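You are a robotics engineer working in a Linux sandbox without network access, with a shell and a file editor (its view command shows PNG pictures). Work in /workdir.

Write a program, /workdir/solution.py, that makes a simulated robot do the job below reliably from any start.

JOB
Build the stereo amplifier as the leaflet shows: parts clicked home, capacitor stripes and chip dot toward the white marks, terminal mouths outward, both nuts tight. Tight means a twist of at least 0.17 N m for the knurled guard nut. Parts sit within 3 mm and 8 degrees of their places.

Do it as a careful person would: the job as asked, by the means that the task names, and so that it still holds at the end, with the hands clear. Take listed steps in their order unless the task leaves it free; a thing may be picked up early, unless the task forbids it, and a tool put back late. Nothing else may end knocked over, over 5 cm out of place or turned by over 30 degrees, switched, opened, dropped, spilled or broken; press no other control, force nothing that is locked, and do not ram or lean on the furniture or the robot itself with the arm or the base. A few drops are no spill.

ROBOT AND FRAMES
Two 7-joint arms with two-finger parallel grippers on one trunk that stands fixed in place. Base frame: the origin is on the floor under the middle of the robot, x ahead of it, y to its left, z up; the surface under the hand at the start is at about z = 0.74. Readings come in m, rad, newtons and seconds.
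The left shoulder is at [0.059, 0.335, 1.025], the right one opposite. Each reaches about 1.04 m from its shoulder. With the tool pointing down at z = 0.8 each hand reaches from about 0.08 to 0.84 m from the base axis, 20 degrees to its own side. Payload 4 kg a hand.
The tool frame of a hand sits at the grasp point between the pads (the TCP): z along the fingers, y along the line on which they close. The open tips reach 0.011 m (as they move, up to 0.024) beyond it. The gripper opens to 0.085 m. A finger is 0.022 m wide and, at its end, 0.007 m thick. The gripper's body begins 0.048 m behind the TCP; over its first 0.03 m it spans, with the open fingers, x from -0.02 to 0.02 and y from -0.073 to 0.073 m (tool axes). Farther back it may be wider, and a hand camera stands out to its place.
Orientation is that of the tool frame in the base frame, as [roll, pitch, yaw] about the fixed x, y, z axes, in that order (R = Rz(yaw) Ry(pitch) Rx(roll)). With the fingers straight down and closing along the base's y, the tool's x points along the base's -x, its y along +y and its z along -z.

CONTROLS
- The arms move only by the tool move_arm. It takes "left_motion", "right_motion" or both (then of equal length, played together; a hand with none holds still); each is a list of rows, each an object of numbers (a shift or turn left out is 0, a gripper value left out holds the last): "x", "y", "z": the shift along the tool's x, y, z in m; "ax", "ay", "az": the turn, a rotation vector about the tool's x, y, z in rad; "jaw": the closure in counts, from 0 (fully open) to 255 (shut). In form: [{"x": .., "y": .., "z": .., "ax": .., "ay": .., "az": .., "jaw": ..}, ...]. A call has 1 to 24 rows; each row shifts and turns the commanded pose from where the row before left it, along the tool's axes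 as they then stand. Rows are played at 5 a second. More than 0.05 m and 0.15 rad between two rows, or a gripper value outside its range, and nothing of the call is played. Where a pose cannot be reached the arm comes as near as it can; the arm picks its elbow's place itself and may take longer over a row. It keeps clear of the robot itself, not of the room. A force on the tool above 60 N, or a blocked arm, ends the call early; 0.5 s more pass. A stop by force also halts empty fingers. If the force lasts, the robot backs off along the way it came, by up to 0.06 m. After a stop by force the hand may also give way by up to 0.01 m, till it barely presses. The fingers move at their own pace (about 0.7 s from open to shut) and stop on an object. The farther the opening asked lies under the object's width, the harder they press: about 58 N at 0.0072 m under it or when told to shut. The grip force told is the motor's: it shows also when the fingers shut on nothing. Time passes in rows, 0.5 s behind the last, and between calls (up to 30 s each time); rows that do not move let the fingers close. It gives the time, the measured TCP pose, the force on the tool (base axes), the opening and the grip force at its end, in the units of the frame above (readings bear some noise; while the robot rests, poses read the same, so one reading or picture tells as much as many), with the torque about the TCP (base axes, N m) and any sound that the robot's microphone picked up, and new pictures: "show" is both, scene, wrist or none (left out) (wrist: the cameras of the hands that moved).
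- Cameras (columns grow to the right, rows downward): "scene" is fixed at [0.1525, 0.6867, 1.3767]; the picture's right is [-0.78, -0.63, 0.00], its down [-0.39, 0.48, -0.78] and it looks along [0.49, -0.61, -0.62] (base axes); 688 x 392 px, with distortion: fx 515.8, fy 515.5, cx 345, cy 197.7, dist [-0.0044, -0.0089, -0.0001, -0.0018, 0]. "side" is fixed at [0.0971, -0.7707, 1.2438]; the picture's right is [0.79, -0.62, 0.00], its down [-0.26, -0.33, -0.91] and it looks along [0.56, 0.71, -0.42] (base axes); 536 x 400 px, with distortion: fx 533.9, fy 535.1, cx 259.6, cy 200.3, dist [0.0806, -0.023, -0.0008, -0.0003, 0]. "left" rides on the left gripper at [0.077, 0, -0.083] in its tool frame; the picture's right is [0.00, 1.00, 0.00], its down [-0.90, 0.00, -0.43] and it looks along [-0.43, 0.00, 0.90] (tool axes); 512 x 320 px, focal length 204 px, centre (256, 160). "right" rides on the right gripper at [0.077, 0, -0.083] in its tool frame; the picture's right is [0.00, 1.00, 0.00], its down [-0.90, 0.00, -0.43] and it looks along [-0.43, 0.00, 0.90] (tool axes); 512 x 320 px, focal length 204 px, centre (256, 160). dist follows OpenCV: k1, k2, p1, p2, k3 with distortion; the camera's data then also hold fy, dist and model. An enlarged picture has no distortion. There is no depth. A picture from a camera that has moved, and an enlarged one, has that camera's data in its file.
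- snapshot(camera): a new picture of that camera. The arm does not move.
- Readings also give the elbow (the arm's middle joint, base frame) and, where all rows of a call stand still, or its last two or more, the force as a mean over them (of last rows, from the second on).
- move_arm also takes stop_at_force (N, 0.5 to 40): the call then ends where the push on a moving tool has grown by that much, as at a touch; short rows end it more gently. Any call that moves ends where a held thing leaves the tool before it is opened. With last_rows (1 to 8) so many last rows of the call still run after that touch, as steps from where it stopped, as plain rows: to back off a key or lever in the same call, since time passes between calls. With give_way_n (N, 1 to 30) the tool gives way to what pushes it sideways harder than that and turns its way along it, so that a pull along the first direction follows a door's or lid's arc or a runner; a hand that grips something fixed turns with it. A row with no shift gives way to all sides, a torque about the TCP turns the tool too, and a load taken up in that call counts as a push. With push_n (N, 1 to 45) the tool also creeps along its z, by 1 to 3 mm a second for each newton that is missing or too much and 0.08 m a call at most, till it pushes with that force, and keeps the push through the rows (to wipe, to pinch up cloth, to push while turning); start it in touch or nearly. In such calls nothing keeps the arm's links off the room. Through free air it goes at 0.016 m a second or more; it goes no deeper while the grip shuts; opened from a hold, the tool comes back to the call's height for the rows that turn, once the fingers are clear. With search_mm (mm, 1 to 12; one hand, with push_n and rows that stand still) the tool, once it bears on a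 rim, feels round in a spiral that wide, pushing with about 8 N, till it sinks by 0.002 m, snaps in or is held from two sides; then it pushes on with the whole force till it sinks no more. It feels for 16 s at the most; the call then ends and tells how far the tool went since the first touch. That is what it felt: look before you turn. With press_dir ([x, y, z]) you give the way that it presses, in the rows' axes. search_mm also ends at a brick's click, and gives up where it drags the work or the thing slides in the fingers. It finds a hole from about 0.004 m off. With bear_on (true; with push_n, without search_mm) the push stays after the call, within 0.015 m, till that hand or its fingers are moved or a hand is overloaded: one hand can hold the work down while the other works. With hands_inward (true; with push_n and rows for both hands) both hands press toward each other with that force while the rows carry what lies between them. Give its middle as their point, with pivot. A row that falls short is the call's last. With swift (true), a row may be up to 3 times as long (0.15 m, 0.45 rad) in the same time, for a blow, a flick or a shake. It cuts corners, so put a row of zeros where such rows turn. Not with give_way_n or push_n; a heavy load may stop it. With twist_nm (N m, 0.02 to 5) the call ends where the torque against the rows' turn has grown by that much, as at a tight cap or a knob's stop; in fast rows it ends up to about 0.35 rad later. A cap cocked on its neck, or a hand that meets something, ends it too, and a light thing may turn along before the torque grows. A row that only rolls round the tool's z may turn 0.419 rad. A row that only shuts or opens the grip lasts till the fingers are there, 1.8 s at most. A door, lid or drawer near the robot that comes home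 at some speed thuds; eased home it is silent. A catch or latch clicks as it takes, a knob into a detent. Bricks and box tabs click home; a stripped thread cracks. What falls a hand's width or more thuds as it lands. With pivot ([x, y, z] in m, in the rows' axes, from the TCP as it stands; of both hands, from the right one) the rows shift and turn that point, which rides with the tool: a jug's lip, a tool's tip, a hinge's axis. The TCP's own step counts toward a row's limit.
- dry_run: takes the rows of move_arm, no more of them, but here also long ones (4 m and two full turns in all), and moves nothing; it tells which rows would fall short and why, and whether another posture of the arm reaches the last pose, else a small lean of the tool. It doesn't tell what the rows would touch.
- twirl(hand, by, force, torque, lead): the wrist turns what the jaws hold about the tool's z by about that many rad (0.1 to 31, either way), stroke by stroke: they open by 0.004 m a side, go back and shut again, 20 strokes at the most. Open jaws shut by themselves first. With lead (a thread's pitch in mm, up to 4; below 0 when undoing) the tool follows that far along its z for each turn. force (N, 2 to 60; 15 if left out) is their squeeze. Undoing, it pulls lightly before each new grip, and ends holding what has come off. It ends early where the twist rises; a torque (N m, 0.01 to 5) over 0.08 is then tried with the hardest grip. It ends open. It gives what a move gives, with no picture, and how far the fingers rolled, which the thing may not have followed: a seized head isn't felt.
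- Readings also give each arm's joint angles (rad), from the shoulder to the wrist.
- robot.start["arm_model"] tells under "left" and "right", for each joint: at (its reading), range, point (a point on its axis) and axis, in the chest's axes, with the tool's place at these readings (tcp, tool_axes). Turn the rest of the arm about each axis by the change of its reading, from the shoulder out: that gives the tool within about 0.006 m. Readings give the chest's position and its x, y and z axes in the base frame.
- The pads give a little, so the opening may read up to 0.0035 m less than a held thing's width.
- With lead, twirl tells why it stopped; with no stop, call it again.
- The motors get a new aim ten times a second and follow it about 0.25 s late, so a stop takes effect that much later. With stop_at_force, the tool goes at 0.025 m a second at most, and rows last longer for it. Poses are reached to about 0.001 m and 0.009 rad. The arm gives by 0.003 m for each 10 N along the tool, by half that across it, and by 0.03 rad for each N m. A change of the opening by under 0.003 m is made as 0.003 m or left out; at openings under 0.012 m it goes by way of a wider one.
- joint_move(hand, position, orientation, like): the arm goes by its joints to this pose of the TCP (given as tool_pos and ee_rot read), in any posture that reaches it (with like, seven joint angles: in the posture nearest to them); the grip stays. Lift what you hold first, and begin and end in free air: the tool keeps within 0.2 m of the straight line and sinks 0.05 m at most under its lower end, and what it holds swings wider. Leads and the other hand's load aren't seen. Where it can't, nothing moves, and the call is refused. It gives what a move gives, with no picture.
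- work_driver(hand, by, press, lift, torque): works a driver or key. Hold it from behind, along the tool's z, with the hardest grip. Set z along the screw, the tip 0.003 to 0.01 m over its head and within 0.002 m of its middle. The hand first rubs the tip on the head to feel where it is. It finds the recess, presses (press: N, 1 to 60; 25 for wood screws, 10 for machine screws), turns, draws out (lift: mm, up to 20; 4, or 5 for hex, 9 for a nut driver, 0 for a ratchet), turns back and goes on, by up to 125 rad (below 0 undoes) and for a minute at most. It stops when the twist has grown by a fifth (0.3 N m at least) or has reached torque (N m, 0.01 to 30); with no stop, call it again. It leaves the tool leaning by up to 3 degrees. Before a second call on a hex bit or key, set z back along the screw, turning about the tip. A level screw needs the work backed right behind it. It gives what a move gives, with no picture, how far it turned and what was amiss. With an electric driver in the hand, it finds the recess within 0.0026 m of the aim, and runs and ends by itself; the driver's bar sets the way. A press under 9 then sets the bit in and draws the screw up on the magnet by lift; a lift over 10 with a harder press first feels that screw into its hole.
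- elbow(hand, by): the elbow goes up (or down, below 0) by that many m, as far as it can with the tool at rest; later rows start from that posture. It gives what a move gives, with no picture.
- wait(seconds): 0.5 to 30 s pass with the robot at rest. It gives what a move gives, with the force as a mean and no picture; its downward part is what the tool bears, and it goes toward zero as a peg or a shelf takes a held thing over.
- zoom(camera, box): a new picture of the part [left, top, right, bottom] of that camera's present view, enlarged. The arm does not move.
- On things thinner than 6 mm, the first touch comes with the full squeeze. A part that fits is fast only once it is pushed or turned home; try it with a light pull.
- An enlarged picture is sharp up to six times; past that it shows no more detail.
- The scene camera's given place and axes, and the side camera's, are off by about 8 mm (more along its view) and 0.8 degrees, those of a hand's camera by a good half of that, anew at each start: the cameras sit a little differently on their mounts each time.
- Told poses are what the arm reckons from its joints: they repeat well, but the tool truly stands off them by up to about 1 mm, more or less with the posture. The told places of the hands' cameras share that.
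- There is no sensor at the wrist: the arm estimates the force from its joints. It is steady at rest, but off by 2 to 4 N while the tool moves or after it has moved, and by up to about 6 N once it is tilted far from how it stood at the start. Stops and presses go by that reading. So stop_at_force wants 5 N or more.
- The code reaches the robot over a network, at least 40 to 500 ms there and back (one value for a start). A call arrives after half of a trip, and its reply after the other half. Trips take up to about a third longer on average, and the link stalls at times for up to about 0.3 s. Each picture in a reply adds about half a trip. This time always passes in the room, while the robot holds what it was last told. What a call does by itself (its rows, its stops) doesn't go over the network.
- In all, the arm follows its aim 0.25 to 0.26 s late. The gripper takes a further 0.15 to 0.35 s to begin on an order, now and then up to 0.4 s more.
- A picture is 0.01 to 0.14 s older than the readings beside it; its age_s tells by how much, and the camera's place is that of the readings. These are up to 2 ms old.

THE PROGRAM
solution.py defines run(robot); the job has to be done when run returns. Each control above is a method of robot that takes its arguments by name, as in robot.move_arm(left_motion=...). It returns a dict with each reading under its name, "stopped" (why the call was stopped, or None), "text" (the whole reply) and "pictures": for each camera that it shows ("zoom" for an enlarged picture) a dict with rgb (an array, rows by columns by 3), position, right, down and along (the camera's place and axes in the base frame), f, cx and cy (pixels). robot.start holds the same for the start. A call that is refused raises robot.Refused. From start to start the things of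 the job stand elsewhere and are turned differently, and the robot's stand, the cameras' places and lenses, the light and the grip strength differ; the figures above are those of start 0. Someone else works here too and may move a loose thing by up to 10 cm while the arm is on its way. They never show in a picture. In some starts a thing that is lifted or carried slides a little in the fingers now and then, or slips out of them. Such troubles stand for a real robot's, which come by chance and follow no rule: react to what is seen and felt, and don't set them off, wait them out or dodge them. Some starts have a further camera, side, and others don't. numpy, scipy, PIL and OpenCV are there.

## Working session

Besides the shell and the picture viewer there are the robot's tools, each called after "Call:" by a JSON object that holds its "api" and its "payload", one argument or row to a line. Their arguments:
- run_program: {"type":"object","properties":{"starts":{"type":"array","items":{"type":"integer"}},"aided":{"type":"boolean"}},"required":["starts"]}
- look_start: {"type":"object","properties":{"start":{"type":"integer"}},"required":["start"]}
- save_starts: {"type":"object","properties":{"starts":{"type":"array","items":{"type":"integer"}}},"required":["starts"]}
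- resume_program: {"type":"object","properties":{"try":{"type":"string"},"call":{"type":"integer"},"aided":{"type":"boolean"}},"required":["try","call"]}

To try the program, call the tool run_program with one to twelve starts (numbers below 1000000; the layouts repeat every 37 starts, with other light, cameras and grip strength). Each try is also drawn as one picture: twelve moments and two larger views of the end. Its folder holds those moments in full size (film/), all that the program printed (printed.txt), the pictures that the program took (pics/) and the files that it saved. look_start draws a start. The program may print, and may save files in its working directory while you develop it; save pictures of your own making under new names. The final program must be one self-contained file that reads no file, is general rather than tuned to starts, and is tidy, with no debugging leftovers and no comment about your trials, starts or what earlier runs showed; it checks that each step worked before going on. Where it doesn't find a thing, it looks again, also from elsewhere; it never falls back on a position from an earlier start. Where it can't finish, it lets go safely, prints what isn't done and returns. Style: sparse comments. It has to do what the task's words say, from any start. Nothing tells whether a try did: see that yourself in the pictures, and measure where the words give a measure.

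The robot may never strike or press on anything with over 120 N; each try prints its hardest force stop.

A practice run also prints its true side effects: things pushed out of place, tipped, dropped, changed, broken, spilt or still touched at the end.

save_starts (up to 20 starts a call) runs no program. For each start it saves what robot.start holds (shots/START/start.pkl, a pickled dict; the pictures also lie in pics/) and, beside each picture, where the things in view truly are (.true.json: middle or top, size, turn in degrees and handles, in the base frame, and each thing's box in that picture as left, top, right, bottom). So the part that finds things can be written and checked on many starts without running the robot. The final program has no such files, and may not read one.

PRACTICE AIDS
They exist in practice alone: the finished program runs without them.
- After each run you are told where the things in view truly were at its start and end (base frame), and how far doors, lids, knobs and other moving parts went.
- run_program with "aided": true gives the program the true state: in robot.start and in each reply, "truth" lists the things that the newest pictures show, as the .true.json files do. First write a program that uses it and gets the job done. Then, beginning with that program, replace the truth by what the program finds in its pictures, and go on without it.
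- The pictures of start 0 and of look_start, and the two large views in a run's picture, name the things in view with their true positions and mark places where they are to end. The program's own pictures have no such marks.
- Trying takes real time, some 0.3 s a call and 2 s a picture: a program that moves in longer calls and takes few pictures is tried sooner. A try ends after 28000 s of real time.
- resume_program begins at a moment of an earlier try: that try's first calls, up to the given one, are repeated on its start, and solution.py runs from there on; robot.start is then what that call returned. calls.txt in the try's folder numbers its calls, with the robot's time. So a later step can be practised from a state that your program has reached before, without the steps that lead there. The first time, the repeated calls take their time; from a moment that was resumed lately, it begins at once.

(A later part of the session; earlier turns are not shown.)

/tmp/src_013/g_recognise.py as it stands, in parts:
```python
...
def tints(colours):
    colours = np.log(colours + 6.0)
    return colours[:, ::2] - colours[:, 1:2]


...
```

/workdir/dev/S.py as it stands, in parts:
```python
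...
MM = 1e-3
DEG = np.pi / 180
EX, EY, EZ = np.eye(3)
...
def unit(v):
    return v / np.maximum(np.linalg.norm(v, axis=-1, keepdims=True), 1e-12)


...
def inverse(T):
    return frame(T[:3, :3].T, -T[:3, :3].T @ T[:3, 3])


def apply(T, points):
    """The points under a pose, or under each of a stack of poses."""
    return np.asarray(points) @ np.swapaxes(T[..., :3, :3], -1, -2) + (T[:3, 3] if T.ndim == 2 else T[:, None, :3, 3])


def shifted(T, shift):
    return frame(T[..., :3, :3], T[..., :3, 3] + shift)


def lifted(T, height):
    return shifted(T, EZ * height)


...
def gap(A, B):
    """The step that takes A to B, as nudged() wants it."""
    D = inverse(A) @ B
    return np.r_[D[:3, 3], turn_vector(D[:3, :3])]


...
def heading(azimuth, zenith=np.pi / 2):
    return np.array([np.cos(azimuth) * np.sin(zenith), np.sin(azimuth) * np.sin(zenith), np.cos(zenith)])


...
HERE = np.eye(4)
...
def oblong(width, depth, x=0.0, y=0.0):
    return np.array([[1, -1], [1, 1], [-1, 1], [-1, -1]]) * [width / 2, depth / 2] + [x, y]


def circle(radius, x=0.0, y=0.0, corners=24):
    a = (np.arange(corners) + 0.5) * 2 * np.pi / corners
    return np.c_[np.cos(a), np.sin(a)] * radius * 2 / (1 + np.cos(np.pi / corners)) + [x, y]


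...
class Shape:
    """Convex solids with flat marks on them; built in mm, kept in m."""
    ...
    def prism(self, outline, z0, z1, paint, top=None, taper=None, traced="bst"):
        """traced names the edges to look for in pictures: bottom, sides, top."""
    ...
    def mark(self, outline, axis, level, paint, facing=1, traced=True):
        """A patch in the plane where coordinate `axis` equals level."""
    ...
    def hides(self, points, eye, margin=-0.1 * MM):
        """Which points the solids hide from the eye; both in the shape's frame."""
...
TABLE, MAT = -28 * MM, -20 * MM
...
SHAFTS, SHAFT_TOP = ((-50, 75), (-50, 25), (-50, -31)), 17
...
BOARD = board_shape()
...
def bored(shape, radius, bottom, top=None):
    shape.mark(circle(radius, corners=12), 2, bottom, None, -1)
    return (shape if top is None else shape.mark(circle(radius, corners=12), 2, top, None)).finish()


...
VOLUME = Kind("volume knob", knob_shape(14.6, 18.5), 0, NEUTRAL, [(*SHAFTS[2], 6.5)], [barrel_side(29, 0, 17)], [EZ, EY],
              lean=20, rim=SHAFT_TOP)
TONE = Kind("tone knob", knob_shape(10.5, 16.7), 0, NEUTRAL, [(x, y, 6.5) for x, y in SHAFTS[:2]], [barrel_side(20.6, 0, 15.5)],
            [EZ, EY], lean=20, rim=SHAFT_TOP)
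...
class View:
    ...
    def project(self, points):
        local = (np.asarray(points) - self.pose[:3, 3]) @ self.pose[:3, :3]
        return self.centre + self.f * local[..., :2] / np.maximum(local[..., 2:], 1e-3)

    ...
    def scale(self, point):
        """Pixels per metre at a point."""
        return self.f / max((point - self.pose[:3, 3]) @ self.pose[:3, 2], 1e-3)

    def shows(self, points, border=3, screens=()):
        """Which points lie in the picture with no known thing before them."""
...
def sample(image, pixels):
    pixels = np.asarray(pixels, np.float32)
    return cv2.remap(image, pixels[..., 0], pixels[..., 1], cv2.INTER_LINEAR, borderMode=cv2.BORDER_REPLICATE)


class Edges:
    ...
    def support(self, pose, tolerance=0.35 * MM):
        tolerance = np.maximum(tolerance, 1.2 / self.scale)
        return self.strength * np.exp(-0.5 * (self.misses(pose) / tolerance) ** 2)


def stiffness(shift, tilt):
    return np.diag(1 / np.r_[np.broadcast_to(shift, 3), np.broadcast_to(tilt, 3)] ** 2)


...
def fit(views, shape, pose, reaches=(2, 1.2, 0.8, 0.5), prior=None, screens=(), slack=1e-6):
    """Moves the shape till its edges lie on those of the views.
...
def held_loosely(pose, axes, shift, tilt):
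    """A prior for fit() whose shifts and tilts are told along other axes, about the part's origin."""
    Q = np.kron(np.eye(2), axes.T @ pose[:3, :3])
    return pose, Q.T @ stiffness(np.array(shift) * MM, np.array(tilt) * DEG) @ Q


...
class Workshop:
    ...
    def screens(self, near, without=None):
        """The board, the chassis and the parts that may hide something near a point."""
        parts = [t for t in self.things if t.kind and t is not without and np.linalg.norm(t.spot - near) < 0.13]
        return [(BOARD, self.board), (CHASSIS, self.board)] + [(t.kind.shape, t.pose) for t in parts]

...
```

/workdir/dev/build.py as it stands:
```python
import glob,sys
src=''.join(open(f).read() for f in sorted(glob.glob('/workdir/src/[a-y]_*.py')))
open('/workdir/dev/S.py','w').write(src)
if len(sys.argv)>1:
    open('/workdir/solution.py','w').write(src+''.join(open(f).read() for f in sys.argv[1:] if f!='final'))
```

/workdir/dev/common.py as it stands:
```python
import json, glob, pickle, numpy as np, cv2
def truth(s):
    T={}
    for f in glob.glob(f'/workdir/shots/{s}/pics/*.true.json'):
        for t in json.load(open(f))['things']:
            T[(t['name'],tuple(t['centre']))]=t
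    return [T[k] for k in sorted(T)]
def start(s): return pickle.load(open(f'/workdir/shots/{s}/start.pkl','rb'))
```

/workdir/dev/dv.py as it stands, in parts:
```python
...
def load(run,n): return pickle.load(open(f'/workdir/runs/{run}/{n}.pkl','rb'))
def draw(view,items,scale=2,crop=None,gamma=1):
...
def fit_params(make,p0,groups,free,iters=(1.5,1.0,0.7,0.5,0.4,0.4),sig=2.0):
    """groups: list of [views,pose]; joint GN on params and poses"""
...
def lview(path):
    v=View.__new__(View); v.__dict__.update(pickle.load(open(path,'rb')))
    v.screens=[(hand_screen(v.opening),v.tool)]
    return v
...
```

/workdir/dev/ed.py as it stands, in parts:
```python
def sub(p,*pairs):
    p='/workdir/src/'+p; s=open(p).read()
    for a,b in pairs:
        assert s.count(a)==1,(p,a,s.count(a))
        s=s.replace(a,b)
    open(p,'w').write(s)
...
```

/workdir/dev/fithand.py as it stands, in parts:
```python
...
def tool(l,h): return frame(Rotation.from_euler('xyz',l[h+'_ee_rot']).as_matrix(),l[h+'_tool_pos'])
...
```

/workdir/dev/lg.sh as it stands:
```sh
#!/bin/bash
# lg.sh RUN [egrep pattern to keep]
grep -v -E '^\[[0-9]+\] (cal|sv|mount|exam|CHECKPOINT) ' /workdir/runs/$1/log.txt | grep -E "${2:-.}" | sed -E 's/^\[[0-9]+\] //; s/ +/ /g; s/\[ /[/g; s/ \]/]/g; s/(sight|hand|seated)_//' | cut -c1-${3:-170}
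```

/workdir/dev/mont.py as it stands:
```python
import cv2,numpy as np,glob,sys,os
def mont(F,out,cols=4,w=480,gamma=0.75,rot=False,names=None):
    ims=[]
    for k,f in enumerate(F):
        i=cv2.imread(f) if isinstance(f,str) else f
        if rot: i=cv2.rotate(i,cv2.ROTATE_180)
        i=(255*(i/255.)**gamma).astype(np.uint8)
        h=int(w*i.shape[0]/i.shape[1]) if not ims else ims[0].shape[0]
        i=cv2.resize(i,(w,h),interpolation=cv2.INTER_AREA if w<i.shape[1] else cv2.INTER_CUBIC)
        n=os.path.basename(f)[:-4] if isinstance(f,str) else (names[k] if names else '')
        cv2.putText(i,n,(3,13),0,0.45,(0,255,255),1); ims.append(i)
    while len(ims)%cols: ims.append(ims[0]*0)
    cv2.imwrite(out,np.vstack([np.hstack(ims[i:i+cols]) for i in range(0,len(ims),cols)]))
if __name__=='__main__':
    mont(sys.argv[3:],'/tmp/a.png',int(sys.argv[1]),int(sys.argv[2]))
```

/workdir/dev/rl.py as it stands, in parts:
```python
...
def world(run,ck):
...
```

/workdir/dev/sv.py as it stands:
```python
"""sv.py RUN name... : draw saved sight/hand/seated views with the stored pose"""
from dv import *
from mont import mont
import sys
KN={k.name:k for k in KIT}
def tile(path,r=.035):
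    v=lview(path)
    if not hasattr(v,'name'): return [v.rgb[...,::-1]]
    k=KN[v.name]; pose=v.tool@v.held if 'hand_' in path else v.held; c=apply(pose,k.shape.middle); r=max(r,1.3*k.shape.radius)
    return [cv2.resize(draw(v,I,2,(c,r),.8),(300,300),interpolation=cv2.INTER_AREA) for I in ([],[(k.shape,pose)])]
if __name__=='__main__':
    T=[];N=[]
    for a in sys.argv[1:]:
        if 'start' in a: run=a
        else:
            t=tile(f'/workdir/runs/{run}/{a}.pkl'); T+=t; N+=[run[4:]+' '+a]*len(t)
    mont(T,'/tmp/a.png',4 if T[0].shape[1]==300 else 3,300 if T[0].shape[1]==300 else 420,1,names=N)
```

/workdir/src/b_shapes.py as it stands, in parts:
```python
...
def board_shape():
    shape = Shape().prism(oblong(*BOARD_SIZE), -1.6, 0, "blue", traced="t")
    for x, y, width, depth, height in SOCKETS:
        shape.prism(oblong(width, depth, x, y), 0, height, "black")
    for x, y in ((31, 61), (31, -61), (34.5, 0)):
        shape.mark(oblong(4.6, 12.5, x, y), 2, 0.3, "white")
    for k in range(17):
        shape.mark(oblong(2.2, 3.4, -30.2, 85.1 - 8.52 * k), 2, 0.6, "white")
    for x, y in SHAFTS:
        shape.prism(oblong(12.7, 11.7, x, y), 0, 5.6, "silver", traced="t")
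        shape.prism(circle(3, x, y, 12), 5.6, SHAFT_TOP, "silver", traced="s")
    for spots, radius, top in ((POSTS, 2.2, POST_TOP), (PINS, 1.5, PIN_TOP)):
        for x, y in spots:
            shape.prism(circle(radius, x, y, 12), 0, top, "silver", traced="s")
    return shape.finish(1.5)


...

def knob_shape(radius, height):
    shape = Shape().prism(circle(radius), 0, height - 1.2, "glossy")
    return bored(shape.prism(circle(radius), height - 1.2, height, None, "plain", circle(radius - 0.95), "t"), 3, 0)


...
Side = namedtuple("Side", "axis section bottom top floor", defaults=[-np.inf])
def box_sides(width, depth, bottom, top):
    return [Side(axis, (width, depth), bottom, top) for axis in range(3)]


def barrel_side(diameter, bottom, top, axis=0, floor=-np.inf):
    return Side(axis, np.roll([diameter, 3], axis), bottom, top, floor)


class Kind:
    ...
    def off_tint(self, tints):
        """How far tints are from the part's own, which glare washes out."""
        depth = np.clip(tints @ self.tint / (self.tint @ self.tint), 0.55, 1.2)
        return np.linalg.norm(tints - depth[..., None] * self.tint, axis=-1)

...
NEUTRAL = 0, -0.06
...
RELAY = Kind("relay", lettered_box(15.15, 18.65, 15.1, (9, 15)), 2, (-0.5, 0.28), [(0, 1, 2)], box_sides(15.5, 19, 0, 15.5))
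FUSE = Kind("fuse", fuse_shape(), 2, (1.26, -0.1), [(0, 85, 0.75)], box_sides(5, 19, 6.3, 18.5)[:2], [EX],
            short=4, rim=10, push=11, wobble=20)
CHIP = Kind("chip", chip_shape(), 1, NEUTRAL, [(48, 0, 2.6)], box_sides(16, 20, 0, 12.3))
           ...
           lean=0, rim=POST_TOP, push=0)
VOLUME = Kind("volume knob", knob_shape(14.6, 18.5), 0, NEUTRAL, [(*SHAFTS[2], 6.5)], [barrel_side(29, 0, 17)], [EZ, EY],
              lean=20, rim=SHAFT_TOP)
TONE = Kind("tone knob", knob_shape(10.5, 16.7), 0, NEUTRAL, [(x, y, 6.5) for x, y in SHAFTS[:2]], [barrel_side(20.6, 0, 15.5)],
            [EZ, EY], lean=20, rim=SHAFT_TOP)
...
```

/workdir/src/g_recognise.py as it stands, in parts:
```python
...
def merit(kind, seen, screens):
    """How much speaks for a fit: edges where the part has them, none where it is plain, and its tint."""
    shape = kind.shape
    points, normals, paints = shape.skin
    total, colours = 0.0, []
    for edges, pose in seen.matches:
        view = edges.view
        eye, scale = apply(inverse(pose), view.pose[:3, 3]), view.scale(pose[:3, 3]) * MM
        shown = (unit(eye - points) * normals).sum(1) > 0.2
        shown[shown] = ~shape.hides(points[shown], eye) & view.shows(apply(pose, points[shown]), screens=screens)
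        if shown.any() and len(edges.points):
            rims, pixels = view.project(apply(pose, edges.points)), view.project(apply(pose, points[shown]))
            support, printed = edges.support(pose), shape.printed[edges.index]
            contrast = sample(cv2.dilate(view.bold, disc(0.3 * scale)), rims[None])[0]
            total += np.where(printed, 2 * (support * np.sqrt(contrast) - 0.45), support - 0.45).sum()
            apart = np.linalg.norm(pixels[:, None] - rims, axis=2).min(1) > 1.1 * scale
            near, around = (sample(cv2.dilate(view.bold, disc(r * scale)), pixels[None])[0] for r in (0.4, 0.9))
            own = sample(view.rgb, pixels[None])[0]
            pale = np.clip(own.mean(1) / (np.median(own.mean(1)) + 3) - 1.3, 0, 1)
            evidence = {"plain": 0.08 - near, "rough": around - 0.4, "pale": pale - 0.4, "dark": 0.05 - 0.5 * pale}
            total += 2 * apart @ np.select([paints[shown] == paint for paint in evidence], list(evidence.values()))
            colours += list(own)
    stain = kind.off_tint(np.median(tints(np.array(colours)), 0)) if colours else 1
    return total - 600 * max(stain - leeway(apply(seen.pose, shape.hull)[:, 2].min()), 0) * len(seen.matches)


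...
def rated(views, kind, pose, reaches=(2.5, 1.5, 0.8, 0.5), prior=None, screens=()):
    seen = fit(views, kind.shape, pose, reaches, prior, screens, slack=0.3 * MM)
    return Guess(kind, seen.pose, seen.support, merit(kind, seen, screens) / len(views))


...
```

```bash
cd /workdir/dev; cat rl.py; cat evalplan.py; python3 rl.py 016_start29 p1 0.05 0.35 0.15 0.5
```

```text
"""rl.py RUN CKPT x0 x1 y0 y1: mosaic and relief"""
from dv import *
from mont import mont
import sys
np.set_printoptions(precision=1,suppress=True,linewidth=200)
def world(run,ck):
    d=pickle.load(open(f'/workdir/runs/{run}/{ck}.ck','rb')); w=Assembly.__new__(Assembly); w.arms=[]
    for s in d['arms']:
        a=Arm.__new__(Arm); a.__dict__.update(s); w.arms.append(a)
    w.active=w.arms[HANDS.index(d['active'])]; w.leaflet=d['leaflet']; w.board=d['board']; w.bench=bare_bench(w.leaflet); w.wary=False
    w.cleared=np.zeros(Relief.SIZE,np.uint8); w.clutter=np.unpackbits(d['clutter'])[:Relief.SIZE.prod()].reshape(Relief.SIZE); w.note_clutter(NOTHING); w.things=[]; w.shunned=[]
    for s in d['things']:
        t=Thing(None); t.__dict__.update(s); t.kind=[k for k in KIT if k.name==s['kind']][0]; w.things.append(t)
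    return w
if __name__=='__main__':
    run,ck=sys.argv[1:3]; x0,x1,y0,y1=map(float,sys.argv[3:7]); w=world(run,ck); s=600/(y1-y0)
    vs=[lview(f) for f in sorted(glob.glob(f'/workdir/runs/{run}/sv_*.pkl'))][:int(sys.argv[7]) if len(sys.argv)>7 else 16]
    im=mosaic(vs,x0,x1,y0,y1,MAT,s).copy(); j,i=np.meshgrid(np.arange(im.shape[1]),np.arange(im.shape[0])); X=np.stack([x1-(i+.5)/s,y1-(j+.5)/s],-1)
    mont([im,cv2.applyColorMap(np.clip((w.relief().height(X)-TABLE)*2000,0,255).astype(np.uint8),cv2.COLORMAP_JET)],'/tmp/a.png',2,600,.8)
from evalrec import *
from common import start
KN={k.name:k for k in KIT}
def scene(s):
    class Rb: pass
    rb=Rb(); rb.start=start(s); w=Workshop(rb); leaf,ag=pickle.load(open(RUNS[s]+'/frames.pkl','rb'))
    for a,g in zip(w.arms,ag): a.agree(g)
    w.leaflet=leaf; w.bench=bare_bench(leaf); w.wary=False
    for r in sorted([r for r in pickle.load(open('poses.pkl','rb')) if r[0]==s and r[4]>.64 and r[5]>24],key=lambda r:-r[5]):
        if all(np.linalg.norm(r[3][:3,3]-q.pose[:3,3])>.01 for q in w.things): w.things.append(Thing(None).see(KN[r[2]],r[3]))
    t=Thing(None).see(PLATE,frame(p=[.1354,.046,-.0075])); w.things.append(t)
    return w
def job(s):
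    w=scene(s); out=[]; t0=time.process_time()
    for kind in KIT:
        for place in kind.places:
            c=[t for t in w.things if t.kind is kind and t.place is None]
            if not c: out.append(kind.name+' MISSING'); continue
            t=c[0]; txt=kind.name[:4]
            for n in range(4):
                m,last=plan(w.arms,kind,t.true_pose,place,w.relief([t]),[])
                if not m:
                    sh=ways_out(kind,t.true_pose,w.relief([t]))[0]; top=np.r_[t.spot[:2],apply(t.pose,kind.shape.hull)[:,2].max()]
                    P=list(pressing_poses(w.arms,top,w.relief([t]),sh)); txt+=f' DRAG{t.spot*1e3}{sh*1e3}{len(P)}'; t.see(kind,shifted(t.true_pose,sh)); continue
                a,b=m.start@m.hold,m.end@m.hold
                sg=lambda T:np.sign(T[2,0])*angle(T[:3,2],-EZ)/DEG
                txt+=' %s%.0f>%.0f(%.1f)'%(m.arm.hand[0].upper(),sg(a),sg(b),m.cost)
                t.see(kind,m.end)
                if last: break
            t.place=place; t.pose=place; t.error=0; t.spot=apply(place,kind.shape.middle)
            P=list(itertools.islice(pressing_poses(w.arms,apply(place,EZ*kind.shape.high[2]),w.relief([t])),30))
            if len(P)<30: txt+=f' P{len(P)}'
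            out.append(txt)
    return f'{s} [{time.process_time()-t0:.0f}s] '+' | '.join(out)
if __name__=='__main__':
    for r in Pool(2).map(job,[int(a) for a in sys.argv[1:]] or sorted(RUNS),1): print(r)
```

View /tmp/a.png

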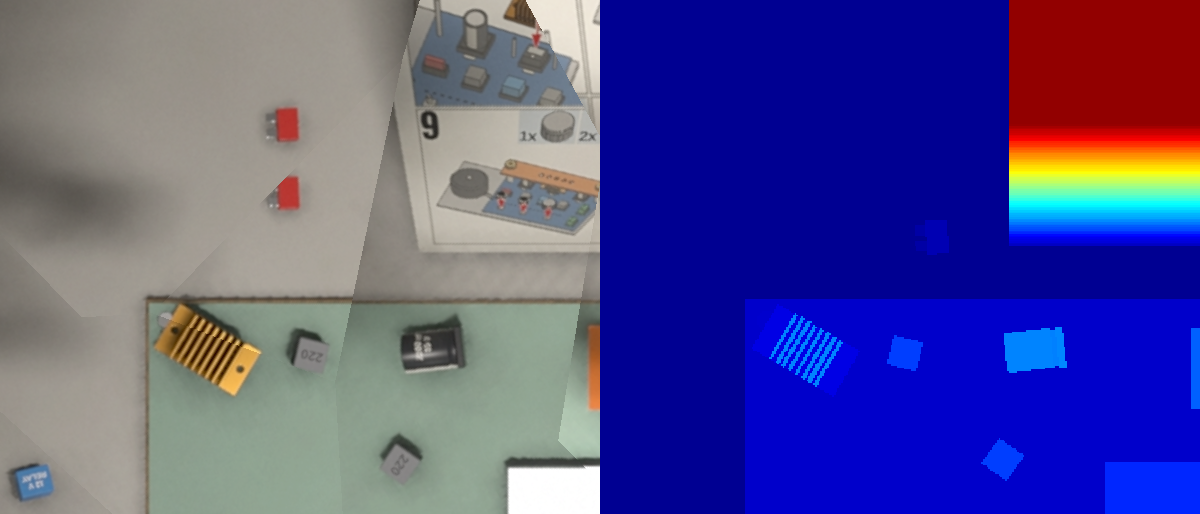

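```bash
cd /workdir/dev; for s in 7 12 18 20 24 28 32; do ./lg.sh 016_start$s '^\[[0-9]+\] board' | awk '{printf "%s/%s ", substr($2,3), $3}'; echo; done; ./lg.sh 016_start20 | grep -B8 -A8 'TROUBLE Shifted' | cut -c1-150;  ./lg.sh 016_start12 | grep -B8 -A6 'TROUBLE Gone' | cut -c1-150; for s in 20 24 28; do ./lg.sh 016_start$s | grep -B2 -A3 "isn't where it was" | grep -E 'PLAN|sight' | cut -c1-120; done
```

```text
69/477 70/385 83/631 84/645 87/619 75/324 74/521 75/644 71/1234 71/460 74/443 75/536 71/520 81/476 81/532 77/674 75/389 73/414 71/262 80/588 73/812 71/365 83/210 59/368 71/398 54/350 65/297 
79/466 85/548 87/639 82/271 81/505 72/684 77/720 84/444 78/469 83/358 69/620 80/575 77/633 81/705 79/382 79/571 80/290 86/558 82/739 75/365 76/191 62/367 63/280 75/177 
83/441 83/566 86/624 87/667 85/326 77/356 81/252 81/266 81/420 84/434 81/541 71/481 77/600 76/721 78/459 70/262 72/447 82/283 81/562 82/293 84/551 79/743 78/326 76/193 52/335 52/397 67/199 
80/416 86/502 86/668 80/318 83/570 82/274 71/649 80/591 83/407 77/525 69/420 79/450 81/517 79/635 77/267 81/576 79/284 84/550 75/769 76/332 79/194 61/362 62/354 49/270 57/252 
78/433 84/540 85/659 79/383 79/503 71/834 75/1414 71/763 78/460 75/402 75/413 74/497 68/511 68/507 70/504 62/568 76/475 81/390 79/465 80/491 74/663 77/388 70/561 80/319 80/560 81/267 72/833 69/786 68/244 74/194 58/338 72/293 55/355 65/336 51/280 
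77/433 80/580 88/574 88/659 81/326 74/806 81/285 81/283 80/192 77/449 82/430 76/480 72/578 76/830 70/844 77/691 76/394 82/558 84/259 81/567 75/763 75/370 79/188 67/342 78/328 63/374 68/348 
85/612 86/842 88/501 88/653 83/571 74/783 76/620 84/488 78/455 82/325 69/462 71/604 85/723 75/681 75/687 80/394 74/233 82/556 84/278 84/614 82/752 72/318 77/194 71/245 82/269 68/353 62/274 
sight 023 0.77 56.43 [-2.2 0.2 -0.2] [-0.1 -0. 2.1]
 feel 1.40 [-1.1 -0.2 3.9] False
down 2.05 [-0.1 0.4 -3.1] [-1.1 -0.2 3.9]
ground -1.10 [-1. -0.2 4.1]
grip 20.80 20.60 [1.1 0. 1.4] [-0.1 0.1 -0.2] 33.50
hand 043 0.69 0.69 0 [0.8 -0.1 0.9] -0.29 20.80
hand 044 0.54 0.54 0 [0. 0. 0.1] 0.20 20.80
board 0.49 270 [-0.4 -0.6 0.5] [0. 0.1 0.1] 5.00
TROUBLE Shifted the board isn't where it was [-49.4 24.8 52.4]
hand 045 0.67 0.67 0 [0. -0. -0.] 0.04 20.80
 feel 2.82 [0.3 0.4 5.4] False
put [-0.5 -0.5 -1.2] [0.3 0.4 5.4]
REFIND refind_001 [105.4 215.9] 0.82 [0. -0.8 0. 0. 0. 0.] [-0.7 -0.7 -1. 0.1 0.1 0.1]
== PLAN tone knob right 0 0 2.30 True [-5.8 -303.9 -12.7] [-50. 25. 6.5]
sight 024 0.79 56.02 [-1.3 -1.3 0.2] [-0. 0.1 -1.2]
 feel 3.60 [-0.3 -0.1 1.5] True
 feel 3.60 [-0.2 -0.3 7.1] False
pushed True [0.7 0.9 1.]
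CKPT p4 time 588.40 cpu 31.74 MB 196
== PLAN terminal right 0 0 1.62 False [117.4 -252.6 -11.6] [-175.8 -163.4 -21.2]
sight 006 0.87 94.11 [0.2 1.3 -0.1] [0. 0.4 0.1]
 feel 2.87 [0.9 -2.4 4.4] False
down 1.27 [0.5 -0.8 -0.9] [0.9 -2.4 4.4]
ground 0.37 [0.9 -2.5 4.6]
grip 9.60 18.00 [0.6 -2.6 -0.8] [0. 0.4 0.2] 0.10
TROUBLE Gone the fingers didn't close on the terminal as they should [117. -251.5 6.7]
search ['terminal'] [0.1 -0.3 -0.]
== PLAN terminal left 60 -30 4.44 True [65.8 -299.1 -11.5] [-50. -89.4 2.]
sight 007 0.91 110.79 [2.3 0.5 0.] [0. -0.1 -0.]
 feel 1.81 [-2.1 0.7 6.1] False
down 1.67 [-0.5 -0.2 -2.4] [-2.1 0.7 6.1]
ground -0.79 [-2.3 1.5 7.]
== PLAN nut right 0 0 3.03 True [-51.1 -272.2 -12.4] [48. -97. 46.8]
sight 019 0.31 -67.27 [0.7 -3.9 -0.] [-0. -0. 0.7]
== PLAN nut right 0 0 3.03 True [-53.2 -271.7 -12.3] [48. -97. 46.8]
sight 020 0.80 35.83 [-1.2 -0.3 -0.1] [-0. 0. 1.9]
== PLAN nut right 0 0 3.03 True [-8.8 -386.1 -23.] [48. -97. 46.8]
sight 024 0.66 -39.02 [-0.6 -0.3 0.] [0. -0. -4.7]
== PLAN nut right 0 0 3.03 True [-8.6 -386.1 -22.9] [48. -97. 46.8]
sight 025 0.81 37.22 [-0.2 0.4 -0.] [-0. -0. -5.4]
== PLAN tone knob right 0 0 2.30 True [-2.5 -284.1 -11.4] [-50. 75. 6.5]
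sight 027 0.13 -29.04 [-1.2 -2.7 -0.] [0. -0. -0.2]
== PLAN tone knob right 0 0 2.30 True [59.4 -259.6 -12.4] [-50. 75. 6.5]
sight 028 0.78 48.40 [-0.4 -0.1 0.1] [-0.1 0. 3.7]
== PLAN nut right 0 0 3.03 False [111.3 -169.7 -13.3] [-200. 90. -28.]
sight 017 0.76 -136.37 [-0.8 0.1 0.] [0.1 0. -1.6]
== PLAN nut right 0 0 3.03 False [111.1 -169.5 -13.4] [-200. 90. -28.]
sight 018 0.85 41.56 [0.2 1. 0.] [-0. 0. -4.7]
```

```bash
cd /workdir/dev; for s in 7 12 18 20 24 28 32; do ./lg.sh 016_start$s 'twirl|extra' 330 | sed 's/the twist at the wrist rose to the torque asked for/TORQUE/' | tail -4 ; done | head -30; ./lg.sh 016_start28 | sed -n '/PLAN heat/,/CKPT/p' | tail -16 | cut -c1-200
```

```text
twirl [48.4 96.9 75.] [-1.6 -0.6 -0.1] 31.20 fingers rolled: 4.957 | strokes: 5 | stopped: TORQUE
twirl [47. -97.4 78.3] [0.1 0. -1.] 32.40 fingers rolled: 16.057 | strokes: 6
twirl [46.6 -97.2 75.8] [0. 1.6 -0.5] 32.40 fingers rolled: 15.708 | strokes: 6
twirl [46.7 -98.1 75.5] [1.1 1.6 -1.4] 31.20 fingers rolled: 5.812 | strokes: 4 | stopped: TORQUE
twirl [48.2 97.8 72.1] [-0.5 -0.5 0.2] 30.70 fingers rolled: 4.503 | strokes: 4 | stopped: TORQUE
twirl [48.8 -96.2 77.8] [-0.2 -0.2 0.7] 31.30 fingers rolled: 17.802 | strokes: 6
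twirl [48.8 -95.6 75.7] [-0.4 0.3 0.4] 31.30 fingers rolled: 15.708 | strokes: 6
twirl [49.1 -96.6 74.8] [-0.1 0.5 -0.1] 31.30 fingers rolled: 4.328 | strokes: 4 | stopped: TORQUE
twirl [48.8 96.7 72.5] [-1.7 -0.3 -2.2] 32.00 fingers rolled: 5.166 | strokes: 5 | stopped: TORQUE
twirl [48.9 -96.8 78.8] [0.6 1.2 -1.2] 31.20 fingers rolled: 16.93 | strokes: 6
twirl [47.5 -96.8 77.7] [1.2 0.4 -0.1] 31.20 fingers rolled: 12.566 | strokes: 5
twirl [49.2 -97. 76.9] [1.2 0. 0.5] 31.20 fingers rolled: 8.535 | strokes: 5 | stopped: TORQUE
twirl [48.1 96.1 75.7] [-0.1 -0.4 0.2] 31.60 fingers rolled: 4.52 | strokes: 4 | stopped: TORQUE
twirl [46.6 -97. 78.1] [1.1 0.3 -0.2] 32.50 fingers rolled: 16.93 | strokes: 6
twirl [46.3 -96.7 77.3] [1. 0.9 1.1] 31.60 fingers rolled: 15.533 | strokes: 6
twirl [47. -96.8 76.8] [-0.4 0.7 0.3] 31.30 fingers rolled: 5.166 | strokes: 4 | stopped: TORQUE
twirl [48.3 95.9 76.6] [-0.6 -0. -0.6] 31.40 fingers rolled: 4.957 | strokes: 4 | stopped: TORQUE
twirl [43.4 -97.6 75.4] [-1.7 -1.4 2.] 31.40 fingers rolled: 16.93 | strokes: 6
twirl [43.3 -97.7 74.] [-0.6 -1.6 3.] 31.40 fingers rolled: 15.708 | strokes: 6
twirl [43.9 -97.5 72.2] [-0.2 -2.6 3.1] 31.40 fingers rolled: 5.393 | strokes: 4 | stopped: TORQUE
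twirl [47.6 97.6 72.4] [0.7 -1.4 0.5] 31.20 fingers rolled: 4.957 | strokes: 4 | stopped: TORQUE
twirl [47.3 -95.5 74.3] [2. 0.7 1.4] 33.10 fingers rolled: 16.93 | strokes: 6
twirl [47.2 -95. 72.9] [1.2 1. 1.6] 31.20 fingers rolled: 12.566 | strokes: 5
twirl [46.7 -95.2 72.9] [0.6 1.2 0.3] 31.20 fingers rolled: 7.47 | strokes: 5 | stopped: TORQUE
twirl [46.7 96.7 71.8] [-0.6 1.1 1.] 30.40 fingers rolled: 5.149 | strokes: 10 | stopped: TORQUE
twirl [47.3 -97.1 73.5] [0.2 -0.4 1.4] 30.80 fingers rolled: 17.104 | strokes: 6
twirl [47.7 -97.1 71.2] [-0.8 0.6 0.6] 30.80 fingers rolled: 15.708 | strokes: 6
twirl [47.5 -96.7 71.7] [0. 0.2 -0.] 31.20 fingers rolled: 5.079 | strokes: 4 | stopped: TORQUE
 feel 7.74 [0.3 -1.3 0.7] True
touch [-0. -0.7 3.7] rim 11.00 [0.3 -1.3 0.7]
 push 10 {'search_mm': 3} [45.4 -0.1 51.4] F [0.1 -2.1 7.5] the left tool went since the first touch: [-0.0015, 0.0002, 0.0001] | stopped in row 6 (left hand): it sank an
 push 2 {} [45.4 -0.2 51.3] F [-1.1 -0.6 1.9] 
 feel 7.74 [-0.6 -0.9 1.6] True
searched True [-1.8 -0.8 3.7]
pushed False [-1.8 -0.8 3.7]
board 0.70 844 [0. 0.3 0.9] [-0.1 -0. -0.] 5.00
seated 004 0.75 127.23 [-0.6 -0.1 0.1] [0. -0.4 0.1] True
 feel 3.69 [0.2 -1.5 1.6] True
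 feel 3.79 [0.1 -1.6 1.7] True
press left [0. 0.1 0.8]
 push 10 {} [47.9 0.1 61.8] F [-0.4 -1.2 8.5] 
 push 2 {} [48. -0. 61.9] F [0.3 -1.6 3.6] 
pressed False [0. -0. 0.8]
CKPT p10 time 1025.20 cpu 51.91 MB 236
```

```bash
cd /workdir/dev; cat > q.py <<'E'
from rl import *
import sv
T=[]
for s,a in ((20,'sight_019'),(24,'sight_024'),(28,'sight_017')):
    T+=sv.tile(f'/workdir/runs/016_start{s}/{a}.pkl',.025)[:1]
T=[cv2.resize(t,(400,400)) for t in T]
for s,a,ck in ((20,'hand_044','p18'),(18,'hand_043','p16')):
    v=lview(f'/workdir/runs/016_start{s}/{a}.pkl'); w=world(f'016_start{s}',ck); k=sv.KN[v.name]
    mid=apply(v.tool@v.held,k.shape.middle); scr=w.screens(mid)+[(k.shape,v.tool@v.held)]
    seen=fit([v],BOARD,HERE,(2.5,1.5,.8,.5),(HERE,stiffness(MM,.1*DEG)),scr[2:]); print(seen.support)
    e,p=seen.matches[0]; im=cv2.resize(v.rgb[...,::-1],None,fx=2,fy=2); 
    for q,u in zip(v.project(apply(p,e.points)),e.support(p)): cv2.circle(im,tuple(np.rint(q*2+.5).astype(int)),2,(0,255,0) if u>.5 else (0,0,255),-1)
    T.append(im)
top=np.hstack(T[:3]); bot=np.hstack([cv2.resize(t,(600,375),interpolation=cv2.INTER_AREA) for t in T[3:]])
cv2.imwrite('/tmp/a.png',np.vstack([top,bot]))
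E
python3 q.py
```

```text
0.4802405656634159
0.32955496434331144
```

View /tmp/a.png

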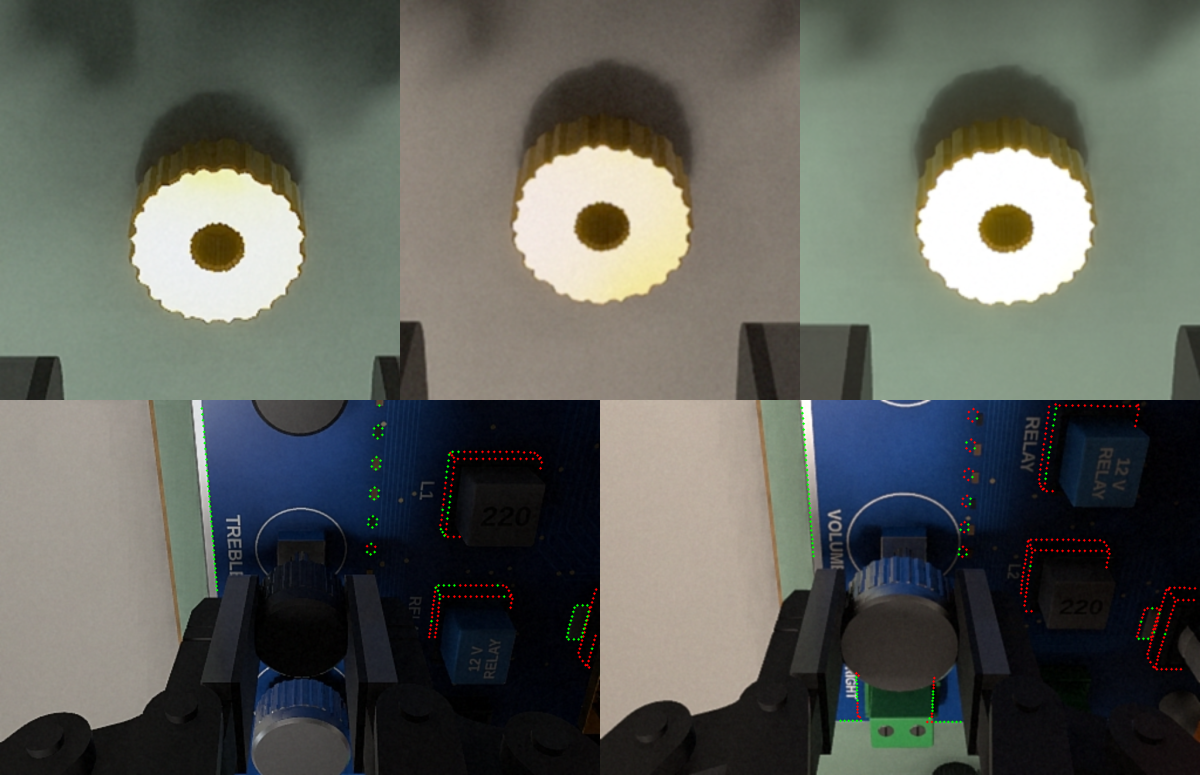

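```bash
cd /workdir/dev; cat > q.py <<'E'
from rl import *
from scipy.ndimage import map_coordinates
out=[]
for run in ('016_start7','016_start20','016_start28'):
  for f in sorted(glob.glob(f'/workdir/runs/{run}/seated_*.pkl'))[:3]+sorted(glob.glob(f'/workdir/runs/{run}/ref_*.pkl')):
    v=lview(f); seen=fit([v],BOARD,HERE,(2.5,1.5,.8,.5),(HERE,stiffness(MM,.1*DEG)))
    if seen.support<.7: continue
    g=v.rgb.astype(np.float32).min(2); row=[]
    for x,y in SHAFTS:
        a=np.arange(72)*5*DEG; r=np.arange(10,24,.05)
        P=np.stack([x+np.outer(np.cos(a),r),y+np.outer(np.sin(a),r),np.zeros((72,len(r)))],-1)*MM
        P=apply(seen.pose,P.reshape(-1,3)); ok=v.shows(P,screens=[(BOARD,seen.pose)]).reshape(72,-1).all(1)
        if ok.sum()<30: continue
        prof=sample(g,v.project(P).reshape(72,-1,2))[ok]; m=np.median(prof,0); m-=np.median(m); hi=r[m>m.max()/2]
        pk=r[prof.argmax(1)]; good=np.abs(pk-np.median(pk))<1; A=np.c_[np.ones(good.sum()),np.cos(a[ok][good]),np.sin(a[ok][good])]
        row.append(f'{y}: {hi.min():.2f}-{hi.max():.2f} {np.linalg.lstsq(A,pk[good],rcond=None)[0].round(2)}')
    if row: print(round(v.scale(np.zeros(3))*MM,1),*row)
np.set_printoptions(precision=2)
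E
sed -i 's/^out=\[\]/np.set_printoptions(precision=2)/' q.py; python3 q.py
```

```text
(no output)
```

```bash
cd /workdir/dev; sed -i 's/ok=v.shows(P,screens=\[(BOARD,seen.pose)\])/ok=v.shows(P+EZ*MM,screens=[(BOARD,seen.pose)])/' q.py; python3 q.py
```

```text
3.4 75: 12.20-13.25 [12.79 -0.14 -0.14] 25: 12.25-13.20 [12.8  -0.14 -0.09] -31: 16.35-17.25 [16.88 -0.19 -0.04]
1.2 75: 12.10-13.45 [12.89 -0.62  0.21] 25: 12.15-13.55 [12.85 -0.56  0.03] -31: 16.10-17.75 [16.89 -0.74 -0.22]
1.2 75: 12.15-13.50 [12.83 -0.36  0.09] 25: 11.90-13.25 [12.79 -0.25 -0.12]
1.2 75: 12.35-13.20 [12.81 -0.42  0.04] 25: 12.30-13.25 [12.85 -0.47 -0.01] -31: 16.35-17.40 [16.89 -0.5  -0.23]
1.1 75: 12.25-13.45 [12.86 -0.65 -0.08] 25: 12.15-13.25 [12.82 -0.52 -0.2 ]
3.4 25: 12.35-13.10 [12.85 -0.21 -0.04] -31: 16.45-17.35 [16.8 -0.1  0.1]
1.1 75: 12.25-13.40 [12.86 -0.4   0.18] 25: 12.15-13.35 [12.85 -0.45  0.05] -31: 16.45-17.45 [16.91 -0.48 -0.17]
1.1 75: 11.50-13.70 [12.88 -0.71 -0.07] 25: 12.10-13.40 [12.85 -0.61 -0.22] -31: 15.90-17.40 [16.87 -0.43 -0.29]
```

```bash
cd /workdir/dev; cat > q.py <<'E'
from dv import *
from mont import mont
import pickle
G=pickle.load(open('/tmp/G.pkl','rb'))
def make(p):
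    shape = Shape().prism(circle(p['r']), 0, p['H'] - p['c'], "glossy",traced='bs')
    return bored(shape.prism(circle(p['r2']), p['H'] - p['c'], p['H'], None, "plain", circle(p['rt']), "bt"), 3, 0)
T=[]
for name,p0,dz in (('volume knob',dict(r=14.5,r2=14.2,rt=13.1,H=16.3,c=1.1),2.2),('tone knob',dict(r=10.5,r2=10.2,rt=9.3,H=16.3,c=1.1),.4)):
    groups=[]
    for files,pose,err in G[name]:
        pose=lifted(pose,dz*MM); groups.append([[lview(f) for f in files],pose,held_loosely(pose,np.eye(3),(5,5,5),(.2,.2,1))])
    p=fit_params(make,p0,groups,list(p0)); sh=make(p)
    print(np.mean([min((g[1][2,3]-l for l in (TABLE,MAT)),key=abs) for g in groups])*1e3, np.mean([fit(g[0],sh,g[1],(.5,),slack=.3*MM).support for g in groups]), np.mean([fit(g[0],{'v':VOLUME,'t':TONE}[name[0]].shape,g[1],slack=.3*MM).support for g in groups]))
    for g in groups[1:4]:
        for v in g[0]:
            s=fit([v],sh,g[1],(.5,),held_loosely(g[1],np.eye(3),(.5,.5,.1),.1))
            T+=[cv2.resize(draw(v,[(sh,s.pose)],3,(apply(g[1],sh.middle),.021),.6),(300,300),interpolation=cv2.INTER_AREA)]
mont(T,'/tmp/a.png',4,300,1)
E
python3 q.py
```

```text
r=14.42 r2=14.42 rt=13.50 H=16.34(±0.05) c=1.22
1.2530339904447887 0.7244383663033582 0.7291007780347079
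r=10.40 r2=10.50 rt=9.57 H=16.81 c=1.25
0.7973026278290556 0.7542725333577909 0.7957050440313115
```

View /tmp/a.png

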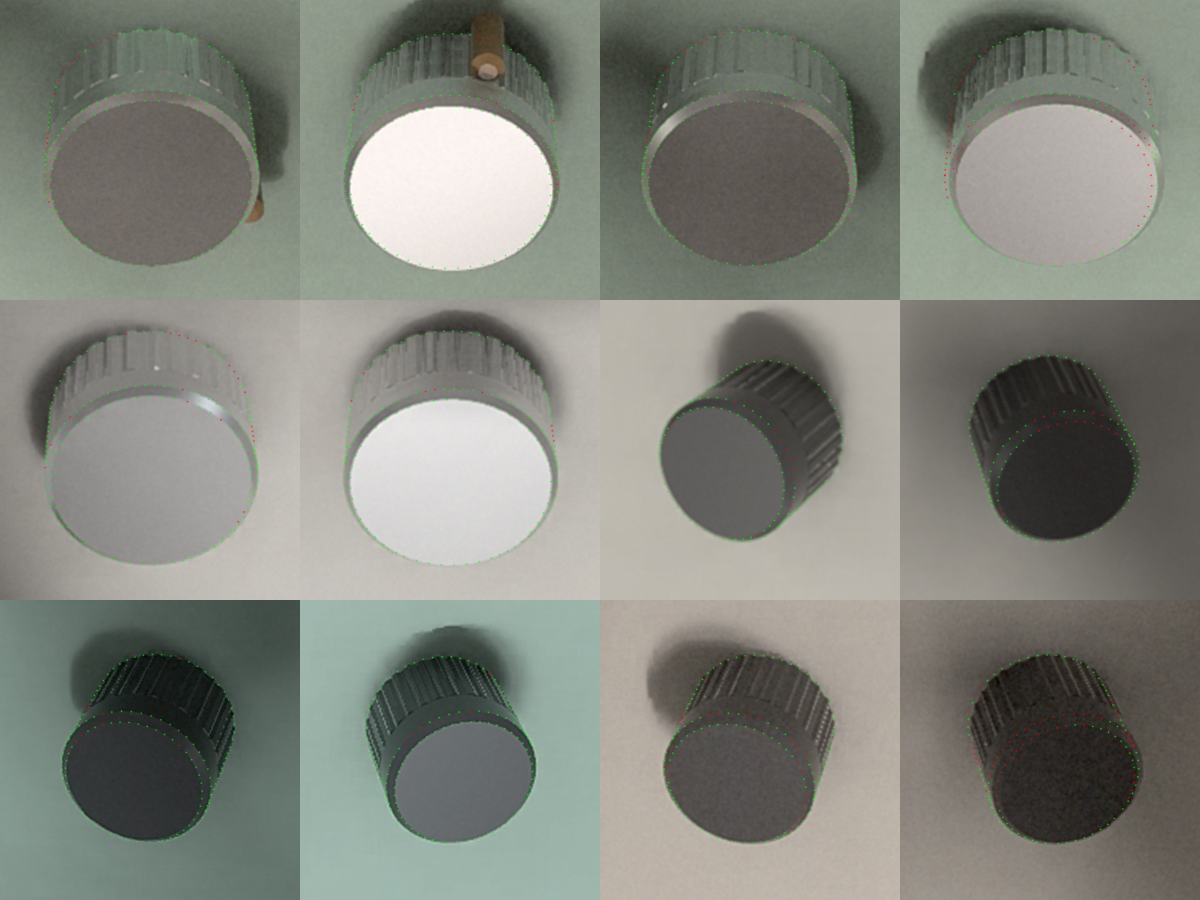

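```bash
cd /workdir/dev; cat ed.py; cat > q.py <<'E'
from ed import *
sub('b_shapes.py',
('''    for x, y in SHAFTS:
        shape.prism(oblong(12.7''','''    for (x, y), ring in zip(SHAFTS, (12.8, 12.8, 16.85)):
        shape.mark(circle(ring + 0.4, x, y), 2, 0.1, "white").mark(circle(ring - 0.4, x, y), 2, 0.1, "blue")
        shape.prism(oblong(12.7'''),
('''def knob_shape(radius, height):
    shape = Shape().prism(circle(radius), 0, height - 1.2, "glossy")
    return bored(shape.prism(circle(radius), height - 1.2, height, None, "plain", circle(radius - 0.95), "t"), 3, 0)''',
'''def knob_shape(radius):
    shape = Shape().prism(circle(radius), 0, 15.45, "glossy")
    return bored(shape.prism(circle(radius), 15.45, 16.65, None, "plain", circle(radius - 0.95), "t"), 3, 0)'''),
('knob_shape(14.6, 18.5), 0, NEUTRAL, [(*SHAFTS[2], 6.5)], [barrel_side(29, 0, 17)]','knob_shape(14.45), 0, NEUTRAL, [(*SHAFTS[2], 6.5)], [barrel_side(28.8, 0, 15.5)]'),
('knob_shape(10.5, 16.7)','knob_shape(10.5)'),
('''box_sides(5, 19, 6.3, 18.5)[:2], [EX],
            short=4''','''box_sides(5, 19, 6.3, 18.5)[:2]
            + [Side(2, (5, 13), 0, 18.5)], [EX], short=4'''))
sub('g_recognise.py',
('''            colours += list(own)
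    stain = kind.off_tint(np.median(tints(np.array(colours)), 0)) if colours else 1''',
'''            colours += list(own[own.max(1) <= max(240, np.percentile(own.max(1), 15))])  # glare has no tint
    stain = kind.off_tint(np.median(tints(np.array(colours)), 0)) if colours else 1'''))
E
python3 q.py; python3 build.py; cat > q.py <<'E'
from rl import *
import sv
for s,a in ((20,'sight_019'),(24,'sight_024'),(28,'sight_017')):
    v=lview(f'/workdir/runs/016_start{s}/{a}.pkl'); k=sv.KN[v.name]
    for shift in [0 * EZ] + [4 * MM * heading(a * DEG) for a in range(0, 360, 120)]:
        prior = held_loosely(shifted(v.held, shift), np.eye(3), (3, 3, 0.25), (0.3, 0.3, 4))
        g = rated([v], k, prior[0], (3, 2, 1, 0.6, 0.5), prior); print(round(g.support,2),round(g.merit),end='; ')
    print()
for s,a,ck in ((20,'hand_044','p18'),(18,'hand_043','p16'),(24,'hand_053','p18'),(7,'hand_044','p18')):
    v=lview(f'/workdir/runs/016_start{s}/{a}.pkl'); w=world(f'016_start{s}',ck); k=sv.KN[v.name]
    mid=apply(v.tool@v.held,k.shape.middle); scr=w.screens(mid)+[(k.shape,v.tool@v.held)]
    seen=fit([v],BOARD,w.board,(2.5,1.5,.8,.5),(w.board,stiffness(MM,.1*DEG)),scr[2:]); print(seen.support, gap(w.board,seen.pose)*1e3)
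E
python3 q.py
```

```text
def sub(p,*pairs):
    p='/workdir/src/'+p; s=open(p).read()
    for a,b in pairs:
        assert s.count(a)==1,(p,a,s.count(a))
        s=s.replace(a,b)
    open(p,'w').write(s)
def span(p,a,b,new):
    p='/workdir/src/'+p; s=open(p).read(); i=s.index(a); j=s.index(b,i); open(p,'w').write(s[:i]+new+s[j:])
0.29 -142; 0.27 -81; 0.7 -121; 0.37 -84; 
0.69 -38; 0.27 -57; 0.37 -77; 0.66 -12; 
0.74 28; 0.29 -21; 0.69 22; 0.74 27; 
0.583150580472592 [-0.4 -0.5  0.4  0.5  0.1  0.9]
0.3370024808769638 [-0.3  0.7  1.8  2.9 -1.2  2.5]
0.0 [0. 0. 0. 0. 0. 0.]
0.7066791240650016 [ 0.6 -0.1  0.3 -0.2 -0.2  0.6]
```

```bash
cd /workdir/dev; sed -n '/^def tints/,/^$/p' ../src/*.py; cat > q.py <<'E'
from rl import *
import sv
np.set_printoptions(precision=2)
for s,a in ((20,'sight_019'),(24,'sight_024'),(28,'sight_017')):
    v=lview(f'/workdir/runs/016_start{s}/{a}.pkl'); k=sv.KN[v.name]
    G=[rated([v], k, shifted(v.held, shift), (3, 2, 1, 0.6, 0.5), held_loosely(shifted(v.held, shift), np.eye(3), (3, 3, 0.25), (0.3, 0.3, 4))) for shift in [0 * EZ] + [4 * MM * heading(a * DEG) for a in range(0, 360, 60)]]
    g=max(G,key=lambda g:g.support); points,normals,paints=k.shape.skin; eye=apply(inverse(g.pose),v.pose[:3,3]); shown=(unit(eye-points)*normals).sum(1)>.2; shown[shown]=~k.shape.hides(points[shown],eye)
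    own=sample(v.rgb,v.project(apply(g.pose,points[shown]))[None])[0]; top=normals[shown][:,2]>.5
    print(top.sum(),(~top).sum(),np.median(own[top],0),np.median(own[~top],0),np.median(tints(own[~top]),0),k.off_tint(np.median(tints(own[~top]),0)), v.rgb.reshape(-1,3).max(0))
E
python3 q.py
```

```text
def tints(colours):
    colours = np.log(colours + 6.0)
    return colours[..., ::2] - colours[..., 1:2]

100 21 [232. 235. 229.] [43. 36. 11.] [ 0.14 -0.9 ] 0.07442968278274545 [255 255 242]
100 21 [241. 228. 200.] [54. 38. 10.] [ 0.32 -0.97] 0.08216085141187357 [250 236 225]
100 24 [255. 255. 255.] [72.5 62.  20.5] [ 0.14 -0.95] 0.08442805620025312 [255 255 255]
```

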